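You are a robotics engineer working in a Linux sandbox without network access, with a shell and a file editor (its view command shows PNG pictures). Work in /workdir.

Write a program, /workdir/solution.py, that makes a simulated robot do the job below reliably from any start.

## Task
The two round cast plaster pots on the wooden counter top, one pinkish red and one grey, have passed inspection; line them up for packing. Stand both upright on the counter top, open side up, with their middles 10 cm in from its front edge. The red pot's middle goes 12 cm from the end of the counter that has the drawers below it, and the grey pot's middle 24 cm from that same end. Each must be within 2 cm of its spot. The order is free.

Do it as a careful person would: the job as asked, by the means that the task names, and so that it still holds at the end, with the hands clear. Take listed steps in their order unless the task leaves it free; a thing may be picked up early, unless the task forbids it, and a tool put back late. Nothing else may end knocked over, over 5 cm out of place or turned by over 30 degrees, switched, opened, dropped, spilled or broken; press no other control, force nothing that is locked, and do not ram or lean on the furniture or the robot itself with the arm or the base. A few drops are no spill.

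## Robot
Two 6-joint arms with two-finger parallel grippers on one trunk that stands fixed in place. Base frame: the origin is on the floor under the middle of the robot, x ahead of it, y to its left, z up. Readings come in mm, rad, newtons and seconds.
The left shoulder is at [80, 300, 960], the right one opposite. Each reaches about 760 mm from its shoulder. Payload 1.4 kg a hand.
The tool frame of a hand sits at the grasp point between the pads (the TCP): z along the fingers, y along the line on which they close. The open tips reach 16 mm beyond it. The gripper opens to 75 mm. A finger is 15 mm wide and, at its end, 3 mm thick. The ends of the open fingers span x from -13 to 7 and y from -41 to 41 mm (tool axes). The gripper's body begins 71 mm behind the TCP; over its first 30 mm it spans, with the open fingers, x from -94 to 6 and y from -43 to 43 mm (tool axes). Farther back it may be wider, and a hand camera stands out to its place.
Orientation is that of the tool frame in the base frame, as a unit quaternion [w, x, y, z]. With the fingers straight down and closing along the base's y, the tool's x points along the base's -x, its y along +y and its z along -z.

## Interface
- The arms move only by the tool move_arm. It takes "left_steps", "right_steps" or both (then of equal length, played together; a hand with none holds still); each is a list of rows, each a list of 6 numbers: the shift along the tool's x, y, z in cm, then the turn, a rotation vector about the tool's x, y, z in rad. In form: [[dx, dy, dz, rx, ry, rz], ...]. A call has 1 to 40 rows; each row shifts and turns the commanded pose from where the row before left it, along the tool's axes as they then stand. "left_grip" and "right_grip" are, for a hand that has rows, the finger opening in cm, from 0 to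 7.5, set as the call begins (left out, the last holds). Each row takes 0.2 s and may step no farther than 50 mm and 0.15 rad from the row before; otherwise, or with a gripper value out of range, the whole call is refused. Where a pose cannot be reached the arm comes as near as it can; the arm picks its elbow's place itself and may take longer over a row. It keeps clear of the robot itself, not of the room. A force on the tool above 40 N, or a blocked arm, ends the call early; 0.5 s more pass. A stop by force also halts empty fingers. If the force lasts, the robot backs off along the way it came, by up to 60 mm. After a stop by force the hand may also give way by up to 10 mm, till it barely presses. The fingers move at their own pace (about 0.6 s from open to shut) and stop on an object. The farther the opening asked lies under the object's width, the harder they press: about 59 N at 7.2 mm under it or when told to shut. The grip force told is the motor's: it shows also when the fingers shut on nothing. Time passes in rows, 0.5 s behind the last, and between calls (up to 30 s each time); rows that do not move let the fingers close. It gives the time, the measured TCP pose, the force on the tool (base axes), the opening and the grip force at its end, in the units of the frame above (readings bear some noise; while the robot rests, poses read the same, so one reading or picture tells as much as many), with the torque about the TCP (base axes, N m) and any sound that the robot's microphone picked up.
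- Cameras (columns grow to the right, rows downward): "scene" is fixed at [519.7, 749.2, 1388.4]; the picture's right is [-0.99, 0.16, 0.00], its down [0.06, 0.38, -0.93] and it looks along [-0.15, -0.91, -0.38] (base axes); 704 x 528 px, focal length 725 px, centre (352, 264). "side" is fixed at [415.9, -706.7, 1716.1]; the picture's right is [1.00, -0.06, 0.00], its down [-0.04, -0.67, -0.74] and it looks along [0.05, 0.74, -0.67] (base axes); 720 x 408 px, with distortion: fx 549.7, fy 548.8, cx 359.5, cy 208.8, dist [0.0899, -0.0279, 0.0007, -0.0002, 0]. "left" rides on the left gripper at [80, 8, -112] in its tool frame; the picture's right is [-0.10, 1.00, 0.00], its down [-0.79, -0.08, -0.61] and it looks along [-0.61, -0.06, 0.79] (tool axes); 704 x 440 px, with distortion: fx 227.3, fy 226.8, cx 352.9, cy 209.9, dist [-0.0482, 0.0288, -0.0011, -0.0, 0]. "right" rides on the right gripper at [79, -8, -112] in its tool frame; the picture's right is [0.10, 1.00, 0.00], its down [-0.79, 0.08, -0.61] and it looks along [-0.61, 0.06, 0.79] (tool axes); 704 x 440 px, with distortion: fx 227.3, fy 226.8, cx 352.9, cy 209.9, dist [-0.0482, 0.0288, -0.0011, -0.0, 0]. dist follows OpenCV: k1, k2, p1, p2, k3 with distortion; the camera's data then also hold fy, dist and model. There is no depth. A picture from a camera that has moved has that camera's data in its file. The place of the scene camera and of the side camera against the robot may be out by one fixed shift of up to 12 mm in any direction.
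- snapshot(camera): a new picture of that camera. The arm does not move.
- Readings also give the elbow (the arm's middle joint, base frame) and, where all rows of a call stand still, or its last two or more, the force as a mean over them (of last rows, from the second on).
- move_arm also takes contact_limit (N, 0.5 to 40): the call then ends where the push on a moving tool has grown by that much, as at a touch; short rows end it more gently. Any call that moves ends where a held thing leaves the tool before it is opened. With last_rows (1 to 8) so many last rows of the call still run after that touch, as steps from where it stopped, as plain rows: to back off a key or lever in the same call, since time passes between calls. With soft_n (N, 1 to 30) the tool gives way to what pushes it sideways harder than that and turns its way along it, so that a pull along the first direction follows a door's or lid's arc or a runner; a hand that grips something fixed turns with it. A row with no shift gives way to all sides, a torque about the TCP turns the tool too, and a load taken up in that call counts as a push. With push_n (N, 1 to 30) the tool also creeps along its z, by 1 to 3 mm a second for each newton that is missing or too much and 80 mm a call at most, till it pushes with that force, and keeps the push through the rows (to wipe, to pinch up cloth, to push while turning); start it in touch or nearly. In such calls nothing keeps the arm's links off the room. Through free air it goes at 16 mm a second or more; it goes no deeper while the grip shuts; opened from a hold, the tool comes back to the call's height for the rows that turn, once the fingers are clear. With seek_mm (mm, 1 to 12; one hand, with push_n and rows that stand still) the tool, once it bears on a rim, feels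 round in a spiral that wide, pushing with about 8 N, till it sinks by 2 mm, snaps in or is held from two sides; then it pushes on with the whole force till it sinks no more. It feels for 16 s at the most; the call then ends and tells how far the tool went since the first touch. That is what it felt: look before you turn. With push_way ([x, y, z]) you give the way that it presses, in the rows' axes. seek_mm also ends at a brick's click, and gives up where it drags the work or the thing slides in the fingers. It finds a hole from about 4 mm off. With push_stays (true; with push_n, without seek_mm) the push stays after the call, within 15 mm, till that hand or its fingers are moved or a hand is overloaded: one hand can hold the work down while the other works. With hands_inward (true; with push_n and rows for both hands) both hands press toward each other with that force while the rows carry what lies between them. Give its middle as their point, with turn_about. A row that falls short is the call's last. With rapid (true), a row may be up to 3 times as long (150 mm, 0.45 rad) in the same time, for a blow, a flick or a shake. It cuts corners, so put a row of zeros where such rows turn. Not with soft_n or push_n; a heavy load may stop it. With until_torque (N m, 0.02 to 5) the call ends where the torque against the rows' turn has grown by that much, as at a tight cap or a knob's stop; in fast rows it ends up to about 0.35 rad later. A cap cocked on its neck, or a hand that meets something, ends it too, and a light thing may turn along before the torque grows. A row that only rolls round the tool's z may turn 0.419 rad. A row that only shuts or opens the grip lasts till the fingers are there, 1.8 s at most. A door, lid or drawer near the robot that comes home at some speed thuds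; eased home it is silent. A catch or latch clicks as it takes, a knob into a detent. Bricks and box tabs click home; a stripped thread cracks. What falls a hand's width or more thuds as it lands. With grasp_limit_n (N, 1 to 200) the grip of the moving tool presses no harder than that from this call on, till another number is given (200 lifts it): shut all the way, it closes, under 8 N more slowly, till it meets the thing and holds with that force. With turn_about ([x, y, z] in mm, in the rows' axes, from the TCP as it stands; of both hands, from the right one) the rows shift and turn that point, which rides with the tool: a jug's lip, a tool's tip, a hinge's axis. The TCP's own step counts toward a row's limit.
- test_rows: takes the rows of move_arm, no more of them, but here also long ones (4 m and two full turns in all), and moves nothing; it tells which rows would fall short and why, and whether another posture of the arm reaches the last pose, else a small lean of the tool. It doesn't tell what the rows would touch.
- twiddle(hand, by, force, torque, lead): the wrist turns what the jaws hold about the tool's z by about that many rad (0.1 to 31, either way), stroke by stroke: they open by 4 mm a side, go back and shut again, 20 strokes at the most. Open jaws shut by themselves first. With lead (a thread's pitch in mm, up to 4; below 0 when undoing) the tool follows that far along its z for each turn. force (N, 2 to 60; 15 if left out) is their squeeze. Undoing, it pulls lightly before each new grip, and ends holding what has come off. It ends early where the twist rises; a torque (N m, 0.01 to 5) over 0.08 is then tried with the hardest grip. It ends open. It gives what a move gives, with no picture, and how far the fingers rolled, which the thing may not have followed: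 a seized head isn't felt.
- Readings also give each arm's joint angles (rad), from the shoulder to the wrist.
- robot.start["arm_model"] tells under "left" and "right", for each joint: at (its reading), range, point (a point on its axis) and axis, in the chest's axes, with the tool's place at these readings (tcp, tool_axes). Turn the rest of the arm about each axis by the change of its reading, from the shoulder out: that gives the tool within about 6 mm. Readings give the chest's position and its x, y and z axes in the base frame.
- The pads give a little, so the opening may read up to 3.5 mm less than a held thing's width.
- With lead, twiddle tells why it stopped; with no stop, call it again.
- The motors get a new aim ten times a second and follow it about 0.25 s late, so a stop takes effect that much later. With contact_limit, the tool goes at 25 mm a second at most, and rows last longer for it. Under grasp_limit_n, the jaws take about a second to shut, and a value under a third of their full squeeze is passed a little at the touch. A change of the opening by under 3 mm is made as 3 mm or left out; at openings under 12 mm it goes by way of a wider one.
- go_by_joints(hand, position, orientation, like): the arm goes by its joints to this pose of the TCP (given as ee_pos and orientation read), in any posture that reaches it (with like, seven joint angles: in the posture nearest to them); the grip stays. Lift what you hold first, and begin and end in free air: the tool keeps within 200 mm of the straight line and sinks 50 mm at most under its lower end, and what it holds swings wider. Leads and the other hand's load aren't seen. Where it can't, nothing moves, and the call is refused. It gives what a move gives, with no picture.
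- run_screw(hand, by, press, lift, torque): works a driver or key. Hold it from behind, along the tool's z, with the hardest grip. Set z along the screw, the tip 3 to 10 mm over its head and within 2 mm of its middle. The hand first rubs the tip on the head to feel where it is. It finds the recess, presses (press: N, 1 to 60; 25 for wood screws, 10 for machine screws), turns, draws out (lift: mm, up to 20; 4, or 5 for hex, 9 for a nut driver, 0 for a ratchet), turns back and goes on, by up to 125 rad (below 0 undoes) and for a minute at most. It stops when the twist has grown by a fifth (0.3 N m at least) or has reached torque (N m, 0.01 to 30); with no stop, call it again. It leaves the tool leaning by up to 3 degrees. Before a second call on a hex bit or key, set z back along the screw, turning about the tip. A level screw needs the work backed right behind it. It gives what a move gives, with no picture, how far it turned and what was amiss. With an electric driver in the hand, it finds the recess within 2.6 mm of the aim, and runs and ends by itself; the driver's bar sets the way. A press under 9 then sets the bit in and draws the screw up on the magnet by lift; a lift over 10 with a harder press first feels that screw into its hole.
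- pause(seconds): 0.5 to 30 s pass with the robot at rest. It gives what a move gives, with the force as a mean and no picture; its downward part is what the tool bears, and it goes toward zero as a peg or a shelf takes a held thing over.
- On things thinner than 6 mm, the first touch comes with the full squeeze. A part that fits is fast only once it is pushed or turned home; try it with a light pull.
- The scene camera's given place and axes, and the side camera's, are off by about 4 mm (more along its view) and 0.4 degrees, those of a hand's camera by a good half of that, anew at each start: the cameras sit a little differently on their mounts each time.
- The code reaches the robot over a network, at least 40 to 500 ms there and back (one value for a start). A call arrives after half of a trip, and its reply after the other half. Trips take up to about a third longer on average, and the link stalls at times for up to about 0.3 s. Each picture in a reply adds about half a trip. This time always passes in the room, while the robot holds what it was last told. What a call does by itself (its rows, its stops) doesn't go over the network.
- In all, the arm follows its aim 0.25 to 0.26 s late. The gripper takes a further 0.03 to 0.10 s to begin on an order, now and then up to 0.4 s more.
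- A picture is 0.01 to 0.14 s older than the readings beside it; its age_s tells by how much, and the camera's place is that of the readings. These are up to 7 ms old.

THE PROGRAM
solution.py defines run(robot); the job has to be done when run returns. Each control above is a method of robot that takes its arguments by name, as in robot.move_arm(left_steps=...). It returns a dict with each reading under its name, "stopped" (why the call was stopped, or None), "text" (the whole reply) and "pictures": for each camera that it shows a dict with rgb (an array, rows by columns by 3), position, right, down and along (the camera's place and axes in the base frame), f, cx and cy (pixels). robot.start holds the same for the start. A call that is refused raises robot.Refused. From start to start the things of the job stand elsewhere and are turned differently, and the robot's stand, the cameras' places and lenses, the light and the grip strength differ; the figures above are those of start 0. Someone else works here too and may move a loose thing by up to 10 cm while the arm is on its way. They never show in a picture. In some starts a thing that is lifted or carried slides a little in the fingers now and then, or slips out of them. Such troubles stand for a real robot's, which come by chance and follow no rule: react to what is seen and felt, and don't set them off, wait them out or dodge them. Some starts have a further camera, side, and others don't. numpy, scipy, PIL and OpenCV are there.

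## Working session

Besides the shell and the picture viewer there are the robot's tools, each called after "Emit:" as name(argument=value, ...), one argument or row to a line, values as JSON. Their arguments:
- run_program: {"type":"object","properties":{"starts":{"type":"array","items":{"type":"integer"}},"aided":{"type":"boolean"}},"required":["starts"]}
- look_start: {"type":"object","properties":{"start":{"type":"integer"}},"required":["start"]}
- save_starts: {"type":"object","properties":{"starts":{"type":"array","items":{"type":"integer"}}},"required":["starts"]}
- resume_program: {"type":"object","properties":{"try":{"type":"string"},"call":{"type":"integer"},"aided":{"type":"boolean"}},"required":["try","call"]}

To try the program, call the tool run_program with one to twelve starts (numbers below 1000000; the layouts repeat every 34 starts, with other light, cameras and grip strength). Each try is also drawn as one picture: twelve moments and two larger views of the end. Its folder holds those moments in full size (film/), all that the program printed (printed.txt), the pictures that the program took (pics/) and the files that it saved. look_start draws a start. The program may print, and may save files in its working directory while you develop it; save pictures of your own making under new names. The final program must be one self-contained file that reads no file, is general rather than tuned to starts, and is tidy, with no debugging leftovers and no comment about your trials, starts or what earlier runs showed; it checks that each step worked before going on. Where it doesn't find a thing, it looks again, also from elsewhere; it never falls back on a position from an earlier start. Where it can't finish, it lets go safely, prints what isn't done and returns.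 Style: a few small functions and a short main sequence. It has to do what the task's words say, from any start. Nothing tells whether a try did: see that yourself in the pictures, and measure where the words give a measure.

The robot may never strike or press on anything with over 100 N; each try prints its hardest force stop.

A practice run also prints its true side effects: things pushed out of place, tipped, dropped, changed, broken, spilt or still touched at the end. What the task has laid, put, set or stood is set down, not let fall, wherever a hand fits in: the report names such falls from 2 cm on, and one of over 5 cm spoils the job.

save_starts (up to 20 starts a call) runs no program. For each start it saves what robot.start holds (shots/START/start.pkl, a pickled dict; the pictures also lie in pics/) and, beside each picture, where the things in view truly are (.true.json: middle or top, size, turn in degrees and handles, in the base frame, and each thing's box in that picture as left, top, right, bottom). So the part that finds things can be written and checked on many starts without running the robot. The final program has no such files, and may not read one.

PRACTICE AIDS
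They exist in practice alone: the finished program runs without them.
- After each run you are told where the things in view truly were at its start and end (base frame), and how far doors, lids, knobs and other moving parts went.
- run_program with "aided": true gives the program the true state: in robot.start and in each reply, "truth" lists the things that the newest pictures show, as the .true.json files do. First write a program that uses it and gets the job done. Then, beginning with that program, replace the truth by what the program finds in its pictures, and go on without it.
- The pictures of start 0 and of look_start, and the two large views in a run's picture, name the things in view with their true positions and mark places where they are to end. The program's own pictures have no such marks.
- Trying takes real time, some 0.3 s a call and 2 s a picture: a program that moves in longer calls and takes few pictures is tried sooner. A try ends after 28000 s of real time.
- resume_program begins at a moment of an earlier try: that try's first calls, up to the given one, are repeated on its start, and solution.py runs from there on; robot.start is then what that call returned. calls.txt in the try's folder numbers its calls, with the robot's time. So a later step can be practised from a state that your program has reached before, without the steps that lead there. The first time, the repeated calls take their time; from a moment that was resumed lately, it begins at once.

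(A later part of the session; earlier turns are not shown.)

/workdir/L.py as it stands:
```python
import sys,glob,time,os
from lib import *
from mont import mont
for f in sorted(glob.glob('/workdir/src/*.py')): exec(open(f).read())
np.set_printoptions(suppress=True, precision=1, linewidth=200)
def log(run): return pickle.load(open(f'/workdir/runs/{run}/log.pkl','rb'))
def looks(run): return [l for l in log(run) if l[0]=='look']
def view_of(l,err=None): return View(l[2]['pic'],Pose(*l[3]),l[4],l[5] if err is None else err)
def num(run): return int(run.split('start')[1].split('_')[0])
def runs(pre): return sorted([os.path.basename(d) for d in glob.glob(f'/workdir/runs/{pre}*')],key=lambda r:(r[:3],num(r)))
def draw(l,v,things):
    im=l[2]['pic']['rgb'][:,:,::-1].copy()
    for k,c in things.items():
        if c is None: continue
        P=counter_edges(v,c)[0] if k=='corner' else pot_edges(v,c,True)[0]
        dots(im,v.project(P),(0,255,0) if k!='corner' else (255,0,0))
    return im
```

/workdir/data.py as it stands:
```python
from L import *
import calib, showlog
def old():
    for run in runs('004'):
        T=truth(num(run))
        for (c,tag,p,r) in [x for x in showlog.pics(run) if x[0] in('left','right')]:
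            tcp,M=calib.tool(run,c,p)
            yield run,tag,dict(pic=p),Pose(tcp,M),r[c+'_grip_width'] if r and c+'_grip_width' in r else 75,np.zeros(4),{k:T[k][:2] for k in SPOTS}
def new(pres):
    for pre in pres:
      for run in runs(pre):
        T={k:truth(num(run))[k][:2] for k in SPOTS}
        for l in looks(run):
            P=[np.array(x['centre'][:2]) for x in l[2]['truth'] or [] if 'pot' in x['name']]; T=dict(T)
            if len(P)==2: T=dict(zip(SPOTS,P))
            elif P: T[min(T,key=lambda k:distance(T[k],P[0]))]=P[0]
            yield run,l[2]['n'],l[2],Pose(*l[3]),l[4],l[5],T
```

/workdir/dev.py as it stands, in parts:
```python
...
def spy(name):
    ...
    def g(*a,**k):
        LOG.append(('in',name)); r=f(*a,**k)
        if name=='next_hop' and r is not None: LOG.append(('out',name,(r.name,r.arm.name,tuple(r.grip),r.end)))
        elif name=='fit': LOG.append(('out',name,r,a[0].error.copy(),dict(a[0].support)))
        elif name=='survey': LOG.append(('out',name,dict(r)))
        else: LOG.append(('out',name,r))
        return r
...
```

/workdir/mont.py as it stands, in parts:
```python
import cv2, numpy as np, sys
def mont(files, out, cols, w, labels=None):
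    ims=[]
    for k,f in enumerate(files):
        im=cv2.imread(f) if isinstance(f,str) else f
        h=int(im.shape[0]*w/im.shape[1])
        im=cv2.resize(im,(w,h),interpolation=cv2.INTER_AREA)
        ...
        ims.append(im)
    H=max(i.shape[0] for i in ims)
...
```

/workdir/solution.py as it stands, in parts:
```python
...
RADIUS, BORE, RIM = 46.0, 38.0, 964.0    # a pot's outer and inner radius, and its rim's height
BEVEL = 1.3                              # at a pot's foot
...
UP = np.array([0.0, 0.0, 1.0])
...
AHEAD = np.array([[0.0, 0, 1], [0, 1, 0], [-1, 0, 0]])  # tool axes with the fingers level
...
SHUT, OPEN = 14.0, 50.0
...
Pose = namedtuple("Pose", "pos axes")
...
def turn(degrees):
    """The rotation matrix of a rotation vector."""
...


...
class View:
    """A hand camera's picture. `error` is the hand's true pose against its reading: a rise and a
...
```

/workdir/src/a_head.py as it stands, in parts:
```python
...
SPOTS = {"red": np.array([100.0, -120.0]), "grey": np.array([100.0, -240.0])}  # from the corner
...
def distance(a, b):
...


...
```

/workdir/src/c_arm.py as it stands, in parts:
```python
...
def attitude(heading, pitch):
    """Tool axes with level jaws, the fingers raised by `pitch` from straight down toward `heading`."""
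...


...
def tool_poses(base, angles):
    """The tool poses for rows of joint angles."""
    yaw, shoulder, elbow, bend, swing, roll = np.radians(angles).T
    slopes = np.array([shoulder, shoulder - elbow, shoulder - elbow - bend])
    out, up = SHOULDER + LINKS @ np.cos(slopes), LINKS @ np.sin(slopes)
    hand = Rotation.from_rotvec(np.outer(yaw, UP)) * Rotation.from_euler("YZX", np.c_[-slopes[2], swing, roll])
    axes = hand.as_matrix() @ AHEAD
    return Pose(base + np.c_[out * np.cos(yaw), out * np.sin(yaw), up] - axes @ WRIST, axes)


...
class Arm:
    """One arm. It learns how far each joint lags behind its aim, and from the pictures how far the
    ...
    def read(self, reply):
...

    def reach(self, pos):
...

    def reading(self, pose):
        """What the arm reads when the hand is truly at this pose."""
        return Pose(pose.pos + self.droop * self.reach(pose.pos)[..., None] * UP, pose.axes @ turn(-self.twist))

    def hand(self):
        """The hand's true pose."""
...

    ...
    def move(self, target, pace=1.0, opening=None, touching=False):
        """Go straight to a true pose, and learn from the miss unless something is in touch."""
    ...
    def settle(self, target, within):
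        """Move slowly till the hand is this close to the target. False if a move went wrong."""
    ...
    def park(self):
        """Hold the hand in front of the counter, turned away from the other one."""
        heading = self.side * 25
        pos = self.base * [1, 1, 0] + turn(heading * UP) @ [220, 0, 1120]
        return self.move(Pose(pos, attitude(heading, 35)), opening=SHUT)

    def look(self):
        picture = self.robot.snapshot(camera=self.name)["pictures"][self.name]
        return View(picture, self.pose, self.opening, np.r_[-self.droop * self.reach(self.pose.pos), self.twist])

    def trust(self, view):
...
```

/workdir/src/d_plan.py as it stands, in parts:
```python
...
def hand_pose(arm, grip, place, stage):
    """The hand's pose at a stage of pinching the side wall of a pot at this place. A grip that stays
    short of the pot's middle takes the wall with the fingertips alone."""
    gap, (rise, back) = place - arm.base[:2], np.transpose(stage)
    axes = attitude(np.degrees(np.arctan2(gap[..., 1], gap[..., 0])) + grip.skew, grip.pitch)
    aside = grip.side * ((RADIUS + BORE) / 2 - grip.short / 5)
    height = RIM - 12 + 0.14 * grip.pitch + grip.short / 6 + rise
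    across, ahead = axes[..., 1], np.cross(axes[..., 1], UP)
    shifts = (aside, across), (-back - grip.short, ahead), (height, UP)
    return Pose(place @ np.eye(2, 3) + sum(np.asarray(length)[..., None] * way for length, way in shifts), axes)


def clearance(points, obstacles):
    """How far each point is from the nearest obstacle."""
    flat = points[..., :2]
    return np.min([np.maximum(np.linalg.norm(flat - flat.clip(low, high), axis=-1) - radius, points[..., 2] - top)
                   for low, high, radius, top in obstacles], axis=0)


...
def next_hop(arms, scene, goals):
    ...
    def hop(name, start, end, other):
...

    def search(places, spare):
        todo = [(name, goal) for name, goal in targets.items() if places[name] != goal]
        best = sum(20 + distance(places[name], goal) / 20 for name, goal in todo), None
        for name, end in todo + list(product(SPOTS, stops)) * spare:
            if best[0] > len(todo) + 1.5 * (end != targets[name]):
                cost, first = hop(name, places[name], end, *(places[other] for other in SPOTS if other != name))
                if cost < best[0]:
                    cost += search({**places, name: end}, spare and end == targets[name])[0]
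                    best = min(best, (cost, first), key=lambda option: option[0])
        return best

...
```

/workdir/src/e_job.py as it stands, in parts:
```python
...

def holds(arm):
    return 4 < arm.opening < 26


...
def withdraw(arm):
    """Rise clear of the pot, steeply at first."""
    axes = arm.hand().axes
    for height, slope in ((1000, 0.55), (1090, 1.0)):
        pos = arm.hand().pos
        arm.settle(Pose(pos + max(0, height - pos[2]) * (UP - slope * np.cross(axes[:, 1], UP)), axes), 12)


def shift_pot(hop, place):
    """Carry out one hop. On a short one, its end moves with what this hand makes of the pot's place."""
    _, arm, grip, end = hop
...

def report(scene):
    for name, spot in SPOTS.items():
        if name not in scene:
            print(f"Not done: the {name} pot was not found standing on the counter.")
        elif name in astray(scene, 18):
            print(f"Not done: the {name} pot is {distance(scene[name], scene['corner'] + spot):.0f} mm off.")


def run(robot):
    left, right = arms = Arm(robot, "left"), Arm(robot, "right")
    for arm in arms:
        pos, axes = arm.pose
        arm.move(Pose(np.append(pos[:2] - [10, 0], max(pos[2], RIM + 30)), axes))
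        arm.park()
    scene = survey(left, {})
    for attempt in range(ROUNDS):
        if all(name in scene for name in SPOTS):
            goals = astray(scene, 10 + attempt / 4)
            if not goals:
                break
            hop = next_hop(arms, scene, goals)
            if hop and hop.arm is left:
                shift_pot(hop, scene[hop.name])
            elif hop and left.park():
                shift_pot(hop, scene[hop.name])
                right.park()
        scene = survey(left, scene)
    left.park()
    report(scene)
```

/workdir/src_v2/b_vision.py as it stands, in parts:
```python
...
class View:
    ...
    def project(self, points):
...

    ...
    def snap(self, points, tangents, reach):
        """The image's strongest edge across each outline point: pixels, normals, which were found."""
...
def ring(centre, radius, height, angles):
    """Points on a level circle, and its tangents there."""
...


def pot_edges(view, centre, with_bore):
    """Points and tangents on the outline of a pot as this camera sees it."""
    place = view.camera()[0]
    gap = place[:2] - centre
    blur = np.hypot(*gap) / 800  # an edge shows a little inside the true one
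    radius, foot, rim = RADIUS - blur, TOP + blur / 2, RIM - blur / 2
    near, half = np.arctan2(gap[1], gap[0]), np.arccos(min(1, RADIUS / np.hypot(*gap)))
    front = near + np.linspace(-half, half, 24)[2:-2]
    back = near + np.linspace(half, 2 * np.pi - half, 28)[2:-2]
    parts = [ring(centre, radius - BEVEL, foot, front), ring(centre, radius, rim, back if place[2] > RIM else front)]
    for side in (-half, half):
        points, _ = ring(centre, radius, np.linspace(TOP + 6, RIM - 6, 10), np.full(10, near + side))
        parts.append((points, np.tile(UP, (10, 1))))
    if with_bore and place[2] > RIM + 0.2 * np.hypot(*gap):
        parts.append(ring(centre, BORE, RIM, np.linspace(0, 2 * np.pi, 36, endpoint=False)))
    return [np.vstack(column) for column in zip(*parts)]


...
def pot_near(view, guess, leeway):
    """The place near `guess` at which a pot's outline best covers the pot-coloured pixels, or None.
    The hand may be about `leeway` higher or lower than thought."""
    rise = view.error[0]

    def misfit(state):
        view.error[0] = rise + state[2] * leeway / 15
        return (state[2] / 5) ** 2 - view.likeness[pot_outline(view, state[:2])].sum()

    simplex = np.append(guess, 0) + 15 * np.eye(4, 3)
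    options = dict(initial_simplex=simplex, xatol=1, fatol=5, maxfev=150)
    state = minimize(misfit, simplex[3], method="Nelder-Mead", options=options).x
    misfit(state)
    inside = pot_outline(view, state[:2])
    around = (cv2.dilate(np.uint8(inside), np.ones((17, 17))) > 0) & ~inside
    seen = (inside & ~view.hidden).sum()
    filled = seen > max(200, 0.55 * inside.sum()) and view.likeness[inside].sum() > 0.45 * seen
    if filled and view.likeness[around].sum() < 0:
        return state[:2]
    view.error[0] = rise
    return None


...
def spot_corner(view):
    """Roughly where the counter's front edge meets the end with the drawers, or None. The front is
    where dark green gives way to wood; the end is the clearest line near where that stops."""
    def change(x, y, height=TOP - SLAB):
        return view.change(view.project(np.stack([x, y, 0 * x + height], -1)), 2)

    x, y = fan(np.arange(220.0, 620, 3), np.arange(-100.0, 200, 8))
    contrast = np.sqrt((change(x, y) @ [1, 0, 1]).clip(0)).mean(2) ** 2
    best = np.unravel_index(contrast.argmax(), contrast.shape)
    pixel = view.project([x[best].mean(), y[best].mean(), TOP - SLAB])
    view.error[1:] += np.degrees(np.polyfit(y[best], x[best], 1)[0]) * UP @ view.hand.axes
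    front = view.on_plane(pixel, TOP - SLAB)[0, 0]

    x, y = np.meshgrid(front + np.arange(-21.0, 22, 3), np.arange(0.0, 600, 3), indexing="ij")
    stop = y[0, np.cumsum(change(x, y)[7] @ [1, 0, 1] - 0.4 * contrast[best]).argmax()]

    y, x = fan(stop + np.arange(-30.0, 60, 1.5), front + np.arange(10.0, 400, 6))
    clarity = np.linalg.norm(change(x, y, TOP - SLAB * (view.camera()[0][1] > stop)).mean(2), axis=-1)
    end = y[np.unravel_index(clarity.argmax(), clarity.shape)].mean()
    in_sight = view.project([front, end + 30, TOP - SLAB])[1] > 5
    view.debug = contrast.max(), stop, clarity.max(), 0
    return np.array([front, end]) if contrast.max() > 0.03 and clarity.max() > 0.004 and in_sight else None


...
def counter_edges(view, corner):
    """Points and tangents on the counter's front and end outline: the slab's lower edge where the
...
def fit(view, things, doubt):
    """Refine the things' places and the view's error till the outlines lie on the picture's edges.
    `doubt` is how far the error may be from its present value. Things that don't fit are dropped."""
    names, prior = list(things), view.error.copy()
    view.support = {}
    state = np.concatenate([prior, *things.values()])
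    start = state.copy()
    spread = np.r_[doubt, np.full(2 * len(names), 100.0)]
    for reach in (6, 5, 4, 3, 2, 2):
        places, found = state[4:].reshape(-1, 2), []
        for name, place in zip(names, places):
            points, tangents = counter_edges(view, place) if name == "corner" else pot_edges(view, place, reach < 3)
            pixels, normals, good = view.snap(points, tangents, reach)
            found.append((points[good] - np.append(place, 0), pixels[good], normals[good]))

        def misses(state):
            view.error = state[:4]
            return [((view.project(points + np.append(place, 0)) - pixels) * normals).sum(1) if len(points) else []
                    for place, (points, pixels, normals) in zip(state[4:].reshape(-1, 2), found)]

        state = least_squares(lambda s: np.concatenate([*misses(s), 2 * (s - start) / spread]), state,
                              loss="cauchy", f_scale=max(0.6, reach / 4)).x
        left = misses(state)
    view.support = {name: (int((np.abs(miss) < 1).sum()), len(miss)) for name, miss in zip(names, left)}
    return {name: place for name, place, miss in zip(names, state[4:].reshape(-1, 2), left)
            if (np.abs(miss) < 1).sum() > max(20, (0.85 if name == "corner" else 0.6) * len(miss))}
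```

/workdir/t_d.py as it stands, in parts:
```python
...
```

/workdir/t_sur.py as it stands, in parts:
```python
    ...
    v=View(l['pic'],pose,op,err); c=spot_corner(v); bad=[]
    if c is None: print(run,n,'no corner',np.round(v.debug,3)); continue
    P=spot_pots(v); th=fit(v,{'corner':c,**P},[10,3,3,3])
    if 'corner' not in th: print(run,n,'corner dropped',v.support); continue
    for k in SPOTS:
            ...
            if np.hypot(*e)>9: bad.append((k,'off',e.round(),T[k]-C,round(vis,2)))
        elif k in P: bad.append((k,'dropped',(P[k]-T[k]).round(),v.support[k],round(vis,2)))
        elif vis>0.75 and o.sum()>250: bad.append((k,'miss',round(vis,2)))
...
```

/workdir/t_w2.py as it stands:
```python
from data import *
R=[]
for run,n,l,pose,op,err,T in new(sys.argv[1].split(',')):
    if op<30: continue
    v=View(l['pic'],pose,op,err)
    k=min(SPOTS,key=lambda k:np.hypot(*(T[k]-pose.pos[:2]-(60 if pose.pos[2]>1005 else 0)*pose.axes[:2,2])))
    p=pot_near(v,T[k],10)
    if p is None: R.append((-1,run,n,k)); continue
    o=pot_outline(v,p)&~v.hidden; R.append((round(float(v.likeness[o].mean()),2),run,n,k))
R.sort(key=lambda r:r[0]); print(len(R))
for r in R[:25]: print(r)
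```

```bash
cd /workdir && python3 t_d.py 010_start141:26 009_start80:30 008_start79:17 009_start80:17
```

```text
010_start141:26 None [-17.3   0.1   0.6  -5.8] {} [-17.3   0.1   0.6  -5.8] 0
009_start80:30 [589.8   8.8] [-9.1  1.   2.5  0.8] {'grey': array([586. ,   9.8])} [-10.3   0.9   2.2   0.9] {'grey': (52, 58)}
008_start79:17 [681.7 -49.4] [-10.1   0.3  -0.7  -0.6] {'red': array([681.9, -49.9])} [-9.4  0.2 -0.4 -0.5] {'red': (52, 59)}
009_start80:17 [594.6   6.9] [-1.9  1.7  1.8  0.4] {'grey': array([585.2,  13.8])} [-2.6  1.6  2.   0.4] {'grey': (86, 100)}
```

View /workdir/m/o.png

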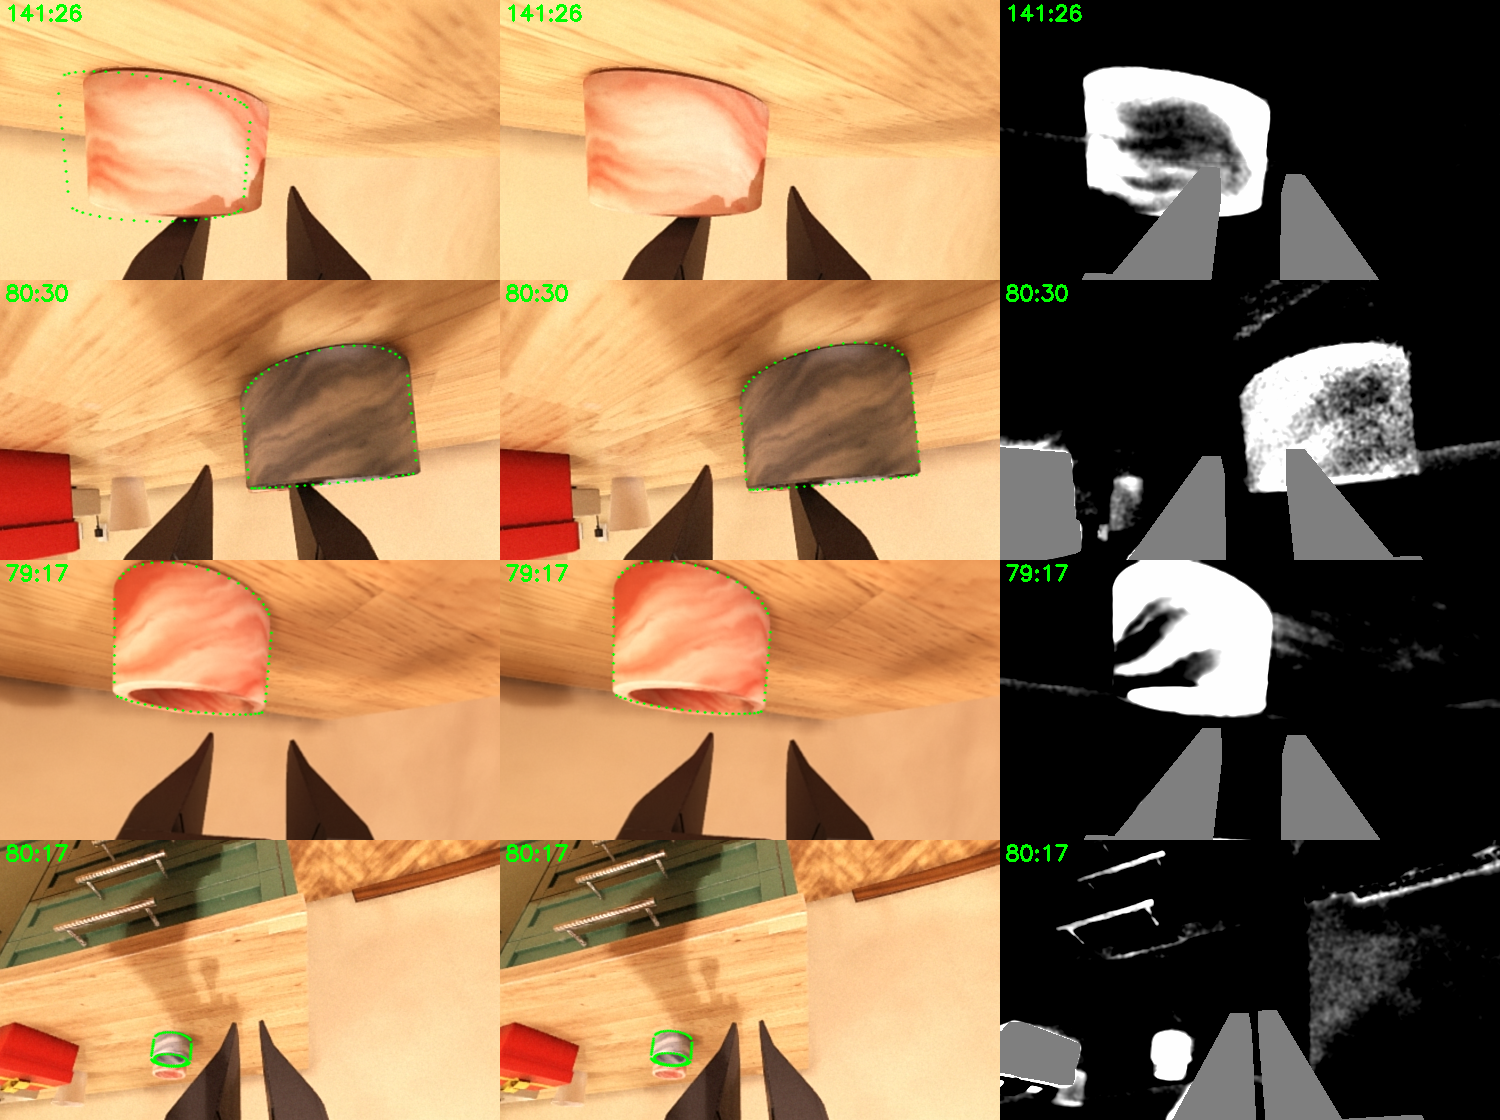

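```bash
cd /workdir && sed -i 's/view.likeness\[inside\].sum() > 0.45 \* seen/view.likeness[inside].sum() > min(0.45 * seen, 1500)/' src/b_vision.py && grep -n "filled" src/b_vision.py && python3 t_w2.py 008,009,010 | head -6; python3 t_d.py 010_start141:26;  python3 t_sur.py 008,009,010; python3 sm.py 009; python3 sm.py 010
```

```text
133:    filled = seen > max(200, 0.55 * inside.sum()) and view.likeness[inside].sum() > min(0.45 * seen, 1500)
134:    if filled and view.likeness[around].sum() < 0:
359
(0.43, '010_start141', 26, 'red')
(0.5, '009_start80', 30, 'grey')
(0.64, '008_start79', 17, 'red')
(0.74, '008_start79', 12, 'red')
(0.75, '010_start141', 68, 'grey')
010_start141:26 [644.4   8.2] [-14.8   0.1   0.6  -5.8] {'red': array([641.6,   6.8])} [-15.4   0.    1.5  -5.8] {'red': (51, 55)}
008_start72 6 no corner [  0.1 288.    0.    0. ]
008_start72 8 no corner [  0. 264.   0.   0.]
008_start73 136 no corner [  0.1 255.    0.    0. ]
008_start73 138 no corner [  0. 201.   0.   0.]
008_start78 8 no corner [  0.1 237.    0.    0. ]
008_start84 6 [('red', 'off', array([  9., -25.]), array([ 335., -357.]), np.float64(1.0)), ('grey', 'off', array([ -0., -21.]), array([ 186., -496.]), np.float64(1.0))]
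009_start78 10 [('grey', 'off', array([-3.,  9.]), array([ 102., -474.]), np.float64(1.0))]
009_start80 17 [('red', 'miss', np.float64(1.0))]
009_start80 19 [('red', 'miss', np.float64(1.0))]
009_start105 8 [('red', 'off', array([ 9., -5.]), array([ 370., -377.]), np.float64(0.99))]
349 [-0.5  1.5] [1.7 2.7]
72 [7, 10] est [9, 8] se 4 F 11 v2 rL60 !c11 rL45 !k30 rR55 gR35 gL35
78 [6, 7] est [6, 8] se 6 F 10 v3 rL65 rL35 !c49 rL35 gL35
80 [9, 7] est [7, 6] se 9 F 9 v2 gR35 !c12 v3 gL50 rR65 gR35
85 [8, 7] est [7, 6] se 4 F 9 v2 rL60 !c13 v2 gR50 v2 rL50
88 [9, 5] est [8, 7] se 4 F 13 v2 rL65 rL35 gR55
91 [10, 7] est [9, 7] se 3 F 9 v2 rR45 !c17 v2 rL45 gR40 gL35
92 [5, 7] est [4, 7] se 5 F 14 v2 gR35 rR60 rL35 !c67 rL35 gL35
99 [4, 9] est [6, 10] se 7 F 10 v2 rR60 gR35
105 [5, 6] est [4, 5] se 11 F 11 v2 gR35 rR65 rL35 gR35 gL35
110 [9, 7] est [10, 7] se 2 F 8 v2 rR55 gR35
111 [9, 4] est [8, 5] se 3 F 9 v2 rL60 gL40
134 [4, 5] est [4, 5] se 3 F 10 v3 rL55 !c13 v2 rR65 [drop] !k35 v2 rR60 rL35 gR35 gL35
139 [6, 11] est [4, 10] se 6 F 8 v2 gR35 rR65s12 rL35 gR35
141 [6, 6] est [4, 4] se 3 F 8 v3 rL65s24 !c14 rR65 !c26 rL65 gR45 gL35
142 [2, 5] est [2, 6] se 3 F 8 v3 rL65s24 !c19 v2 rL65 gR60
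146 [6, 9] est [6, 9] se 6 F 15 v3 rL65s24 gL40
154 [6, 3] est [4, 2] se 7 F 9 v2 gR50 !c12 gR35 rR65 !c81 rR65 rL35 gR45 gL35
155 [6, 9] est [4, 9] se 7 F 8 v2 rL65 [drop] !k52 v2 rL45 gR45
```

```bash
cd /workdir && grep -il "refus" runs/*/calls.txt | head; ls runs/009_start80; head -c 1200 runs/009_start80/calls.txt; cat > t_mv.py <<'EOF'
from L import *
for pre in ('006','007','008','009','010'):
  for run in runs(pre):
    last={}; ev=[]; target=None; carried=False
    for l in log(run):
        if l[0]=='out' and l[1]=='next_hop' and l[2]: target=l[2][0]
        if l[0]=='in' and l[1]=='carry': carried=True
        if l[0]=='look' and l[2]['truth']:
            T=l[2]['truth']; P=[x for x in T if 'pot' in x['name']]
            cur={x['name']:np.array(x['centre'][:2]) for x in T if 'centre' in x and 'pot' not in x['name']}
            if len(P)==2: cur.update({k:np.array(x['centre'][:2]) for k,x in zip(SPOTS,P)})
            for k,p in cur.items():
                if k in last and distance(p,last[k])>3 and not (carried and k==target): ev.append((l[2]['n'],k,'target='+str(target),(p-last[k]).round().tolist()))
            last.update(cur)
            if len(P)==2: carried=False
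    print(run,ev)
EOF
python3 t_mv.py
```

```text
calls.txt
film
film.png
log.pkl
pics
printed.txt
solution.py
1 1.7 s move_arm
2 5.5 s move_arm
3 7.3 s move_arm
4 11.5 s move_arm
5 17.5 s move_arm
6 17.8 s snapshot
7 22.3 s move_arm
8 22.6 s snapshot
9 27.6 s move_arm
10 34.0 s move_arm
11 37.6 s move_arm
12 37.9 s snapshot
13 39.9 s move_arm
14 43.5 s move_arm
15 49.9 s move_arm
16 53.5 s move_arm
17 53.8 s snapshot
18 57.7 s move_arm
19 58.0 s snapshot
20 62.5 s move_arm
21 62.8 s snapshot
22 69.0 s move_arm
23 72.4 s move_arm
24 72.7 s snapshot
25 75.6 s move_arm
26 75.9 s snapshot
27 79.8 s move_arm
28 80.0 s snapshot
29 82.8 s move_arm
30 83.1 s snapshot
31 85.5 s move_arm
32 87.7 s move_arm
33 89.8 s move_arm
34 91.6 s move_arm
35 93.4 s move_arm
36 97.0 s move_arm
37 98.9 s move_arm
38 100.8 s move_arm
39 104.5 s move_arm
40 106.3 s move_arm
41 108.3 s move_arm
42 110.3 s move_arm
43 112.2 s move_arm
44 114.2 s move_arm
45 116.6 s move_arm
46 121.0 s move_arm
47 127.2 s move_arm
48 127.5 s snapshot
49 132.2 s move_arm
50 138.6 s move_arm
51 141.8 s move_arm
52 142.1 s snapshot
53 147.2 s move_arm
54 147.5 s snapshot
55 150.4 s move_arm
56 152.3 s move_arm
57 154.1 s move_arm
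58 155.9 s move_arm
59 156.3 s snapshot
60 158.5 s move_arm
61 160.6 s move_arm
62 162.6 s move_arm
63 164.6 006_start34 []
006_start37 []
006_start40 []
006_start42 []
006_start43 []
006_start44 []
006_start50 []
006_start52 []
006_start66 []
007_start35 []
007_start40 []
008_start70 []
008_start71 [(97, 'red', 'target=red', [-24.0, 61.0])]
008_start72 []
008_start73 [(33, 'red', 'target=red', [-2.0, 69.0]), (37, 'red', 'target=red', [-1.0, 10.0])]
008_start74 []
008_start78 []
008_start79 []
008_start84 []
008_start86 []
008_start87 []
008_start96 [(10, 'red', 'target=red', [79.0, 9.0])]
008_start101 [(43, 'red', 'target=red', [-39.0, -86.0])]
009_start72 [(11, 'red', 'target=red', [-68.0, 22.0])]
009_start78 [(49, 'red', 'target=red', [-9.0, -82.0])]
009_start80 [(12, 'grey', 'target=grey', [80.0, 50.0])]
009_start85 [(13, 'red', 'target=red', [11.0, 76.0])]
009_start88 []
009_start91 [(17, 'red', 'target=red', [1.0, 75.0])]
009_start92 [(67, 'red', 'target=red', [-10.0, -57.0])]
009_start99 []
009_start105 []
009_start110 []
009_start111 []
009_start134 [(13, 'red', 'target=red', [59.0, -26.0])]
010_start139 []
010_start141 [(14, 'red', 'target=red', [-62.0, -51.0])]
010_start142 [(19, 'red', 'target=red', [-29.0, 60.0])]
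010_start146 []
010_start154 [(12, 'grey', 'target=grey', [-79.0, -7.0])]
010_start155 []
```

```bash
cd /workdir && cp -r src src_v3 && python3 - <<'EOF'
import re
def sub(f, a, b):
    s=open(f).read(); assert s.count(a)==1,(f,a,s.count(a)); open(f,'w').write(s.replace(a,b))
v='src/b_vision.py'
sub(v,"    view.debug = contrast.max(), stop, clarity.max(), 0\n","")
sub(v,"    view.support = {}\n","")
sub(v,"    view.support = {name: (int((np.abs(miss) < 1).sum()), len(miss)) for name, miss in zip(names, left)}\n","")
sub(v,"""        left = misses(state)
    return {name: place for name, place, miss in zip(names, state[4:].reshape(-1, 2), left)
""","""        remaining = misses(state)
    return {name: place for name, place, miss in zip(names, state[4:].reshape(-1, 2), remaining)
""")
sub(v,"""    parts = [ring(centre, radius - BEVEL, foot, front), ring(centre, radius, rim, back if place[2] > RIM else front)]
""","""    parts = [ring(centre, radius - BEVEL, foot, front),
             ring(centre, radius, rim, back if place[2] > RIM else front)]
""")
sub(v,"""            points, tangents = counter_edges(view, place) if name == "corner" else pot_edges(view, place, reach < 3)
            pixels, normals, good = view.snap(points, tangents, reach)
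            found.append((points[good] - np.append(place, 0), pixels[good], normals[good]))

        def misses(state):
            view.error = state[:4]
            return [((view.project(points + np.append(place, 0)) - pixels) * normals).sum(1) if len(points) else []
                    for place, (points, pixels, normals) in zip(state[4:].reshape(-1, 2), found)]
""","""            edges = counter_edges(view, place) if name == "corner" else pot_edges(view, place, reach < 3)
            pixels, normals, good = view.snap(*edges, reach)
            found.append((edges[0] - np.append(place, 0), pixels, normals, good))

        def misses(state):
            view.error = state[:4]
            return [((view.project(points + np.append(place, 0)) - pixels) * normals).sum(1)[good]
                    for place, (points, pixels, normals, good) in zip(state[4:].reshape(-1, 2), found)]
""")
a='src/c_arm.py'
sub(a,"""        return self.move(Pose(pos, attitude(heading, 35)), opening=SHUT)
""","""        return any(self.move(Pose(pos, attitude(heading, 35)), opening=SHUT) for _ in range(3))
""")
j='src/e_job.py'
sub(j,'''    """Rise clear of the pot, steeply at first."""
    axes = arm.hand().axes
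    for height, slope in ((1000, 0.55), (1090, 1.0)):
        pos = arm.hand().pos
        arm.settle(Pose(pos + max(0, height - pos[2]) * (UP - slope * np.cross(axes[:, 1], UP)), axes), 12)
''','''    """Rise clear of the pot, steeply at first."""
    axes = arm.hand().axes
    for height, slope in ((1000, 0.55), (1090, 1.0)):
        pos = arm.hand().pos
        clear = Pose(pos + max(0, height - pos[2]) * (UP - slope * np.cross(axes[:, 1], UP)), axes)
        for _ in range(3):
            if arm.settle(clear, 12):
                break
''')
sub(j,'''def run(robot):
    left, right = arms = Arm(robot, "left"), Arm(robot, "right")
    for arm in arms:
        pos, axes = arm.pose
        arm.move(Pose(np.append(pos[:2] - [10, 0], max(pos[2], RIM + 30)), axes))
        arm.park()
''','''def get_ready(arm):
    """Lift the hand above the pots' rims and park it."""
    pos, axes = arm.pose
    arm.move(Pose(np.append(pos[:2] - [10, 0], max(pos[2], RIM + 30)), axes))
    arm.park()


def run(robot):
    left, right = arms = Arm(robot, "left"), Arm(robot, "right")
    for arm in arms:
        get_ready(arm)
''')
sub('dev.py',"r,a[0].error.copy(),dict(a[0].support)))","r,a[0].error.copy(),{}))")
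EOF
sed -i 's/,np.round(v.debug,3))/)/; s/,v.support\[k\]//; s/,v.support)/)/' t_sur.py
python3 t_sur.py 009; ./mk.sh final; awk 'length>110{print FILENAME": "FNR": "length}' solution.py; python3 -m pyflakes solution.py 2>&1 | head; grep -n "SPAN =\|JOINT_RANGE =" solution.py
```

```text
009_start78 10 [('grey', 'off', array([-3.,  9.]), array([ 102., -474.]), np.float64(1.0))]
009_start80 17 [('red', 'miss', np.float64(1.0))]
009_start80 19 [('red', 'miss', np.float64(1.0))]
009_start105 8 [('red', 'off', array([ 9., -5.]), array([ 370., -377.]), np.float64(0.99))]
138 [-0.1  1.5] [1.8 2.2]
solution.py: 328: 111
solution.py: 362: 112
solution.py: 428: 113
solution.py: 452: 112
solution.py: 458: 114
solution.py: 500: 112
python3.13: No module named pyflakes
33:SPAN = 507.0                             # a straighter arm shakes
34:JOINT_RANGE = np.array([[-140, -20, 19, -70, -85, -110], [140, 170, 158, 101, 85, 110]])
```

```bash
cd /workdir && python3 - <<'EOF'
def sub(f, a, b):
    s=open(f).read(); assert s.count(a)==1,(f,a,s.count(a)); open(f,'w').write(s.replace(a,b))
a='src/c_arm.py'
sub(a,"""    hand = Rotation.from_rotvec(np.outer(yaw, UP)) * Rotation.from_euler("YZX", np.c_[-slopes[2], swing, roll])
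    axes = hand.as_matrix() @ AHEAD
""","""    wrist = Rotation.from_euler("YZX", np.c_[-slopes[2], swing, roll])
    axes = (Rotation.from_rotvec(np.outer(yaw, UP)) * wrist).as_matrix() @ AHEAD
""")
sub(a,"""        return Pose(pose.pos + self.droop * self.reach(pose.pos)[..., None] * UP, pose.axes @ turn(-self.twist))
""","""        pos, axes = pose
        return Pose(pos + self.droop * self.reach(pos)[..., None] * UP, axes @ turn(-self.twist))
""")
sub(a,"""        return View(picture, self.pose, self.opening, np.r_[-self.droop * self.reach(self.pose.pos), self.twist])
""","""        error = np.r_[-self.droop * self.reach(self.pose.pos), self.twist]
        return View(picture, self.pose, self.opening, error)
""")
d='src/d_plan.py'
sub(d,"""    shifts = (aside, across), (-back - grip.short, ahead), (height, UP)
    return Pose(place @ np.eye(2, 3) + sum(np.asarray(length)[..., None] * way for length, way in shifts), axes)
""","""    shifts = (aside, across), (-back - grip.short, ahead), (height, UP)
    offset = sum(np.asarray(length)[..., None] * way for length, way in shifts)
    return Pose(place @ np.eye(2, 3) + offset, axes)
""")
sub(d,"""    return np.min([np.maximum(np.linalg.norm(flat - flat.clip(low, high), axis=-1) - radius, points[..., 2] - top)
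                   for low, high, radius, top in obstacles], axis=0)
""","""    gaps = [np.maximum(np.linalg.norm(flat - flat.clip(low, high), axis=-1) - radius, points[..., 2] - top)
            for low, high, radius, top in obstacles]
    return np.min(gaps, axis=0)
""")
sub(d,"""                cost, first = hop(name, places[name], end, *(places[other] for other in SPOTS if other != name))
""","""                (other,) = set(SPOTS) - {name}
                cost, first = hop(name, places[name], end, places[other])
""")
j='src/e_job.py'
sub(j,'''def holds(arm):
''','''def holds(arm):
    """Whether the shut fingers stand apart by about the thickness of a pot's wall."""
''')
sub(j,'''def report(scene):
''','''def report(scene):
    """Print what isn't done."""
''')
EOF
./mk.sh final; awk 'length>110{print FILENAME": "FNR": "length}' solution.py; python3 - <<'EOF'
import ast,re
s=open('/workdir/solution.py').read(); t=ast.parse(s)
names=[n.id for n in ast.walk(t) if isinstance(n,ast.Name) and isinstance(n.ctx,ast.Store)]+[n.name for n in ast.walk(t) if isinstance(n,(ast.FunctionDef,ast.ClassDef))]+[a.asname or a.name for n in ast.walk(t) if isinstance(n,(ast.Import,ast.ImportFrom)) for a in n.names]
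print([n for n in set(names) if len(re.findall(r'\b'+n+r'\b',s))<2])
EOF
grep -n "truth\|debug\|open(\|pickle" solution.py; wc -l solution.py; cat t_plan.py | head -20; timeout 400 python3 t_plan.py | tail -8
```

```text
['run']
669 solution.py
from L import *
class R_:
    def __init__(s,i): s.start=pickle.load(open(f'shots/{i}/start.pkl','rb'))
def scene_of(i):
    T=truth(i); b=T['box'][:2]
    return dict(red=T['red'][:2],grey=T['grey'][:2],corner=T['corner'][:2],box=np.array([b-80,b+80]))
def plan(sc,arms):
    out=[]; sc=dict(sc)
    for k in range(6):
        goals={n:sc['corner']+o for n,o in SPOTS.items() if distance(sc[n],sc['corner']+o)>7}
        if not goals: return True,out
        h=next_hop(arms,sc,goals)
        if h is None: break
        o=sc['red' if h.name=='grey' else 'grey']; c=best_grip(h.arm,sc[h.name],h.end,[Obstacle(o,o,46,964),Obstacle(*sc['box'],4,LID)])[0]
        sp=joint_angles(h.arm.base,hand_pose(h.arm,h.grip,sc[h.name],HOLD))[1]
        out.append(f"{h.name[0]}{h.arm.name[0].upper()} {[int(x) for x in h.grip]} {'' if distance(h.end,sc['corner']+SPOTS[h.name])<1 else (h.end-sc['corner']).round()} c{c:.1f} L{sp:.0f}"); sc[h.name]=h.end
    return False,out
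if __name__=='__main__':
  for i in range(34):
    r=R_(i); arms=[Arm(r,'left'),Arm(r,'right')]; t=time.time(); print(i,*plan(scene_of(i),arms),round(time.time()-t,1))
26 True ['rR [-1, 0, 50, 0]  c1.4 L484', 'gR [1, 0, 45, 0]  c1.6 L479'] 0.0
27 True ['rL [1, 0, 45, 0]  c1.3 L480', 'gR [-1, 0, 35, 0]  c1.1 L423'] 0.1
28 True ['rR [1, -17, 55, 0]  c1.7 L478', 'gR [1, 0, 35, 0]  c1.3 L354'] 0.8
29 True ['rL [1, 0, 55, 0]  c1.4 L475', 'gL [-1, 0, 35, 0]  c1.1 L480'] 0.8
30 True ['rL [-1, 0, 45, 0]  c1.3 L477', 'gR [-1, 0, 65, 0]  c1.6 L488'] 0.0
31 True ['rR [1, -17, 60, 0]  c1.7 L478', 'gR [-1, 0, 35, 0]  c1.2 L365'] 0.6
32 True ['rL [-1, 0, 55, 0]  c1.4 L476', 'gR [-1, 0, 35, 0]  c1.1 L456'] 0.1
33 True ['rR [1, 17, 65, 0]  c1.7 L489', 'gR [1, 0, 45, 0]  c2.0 L492'] 1.2
```

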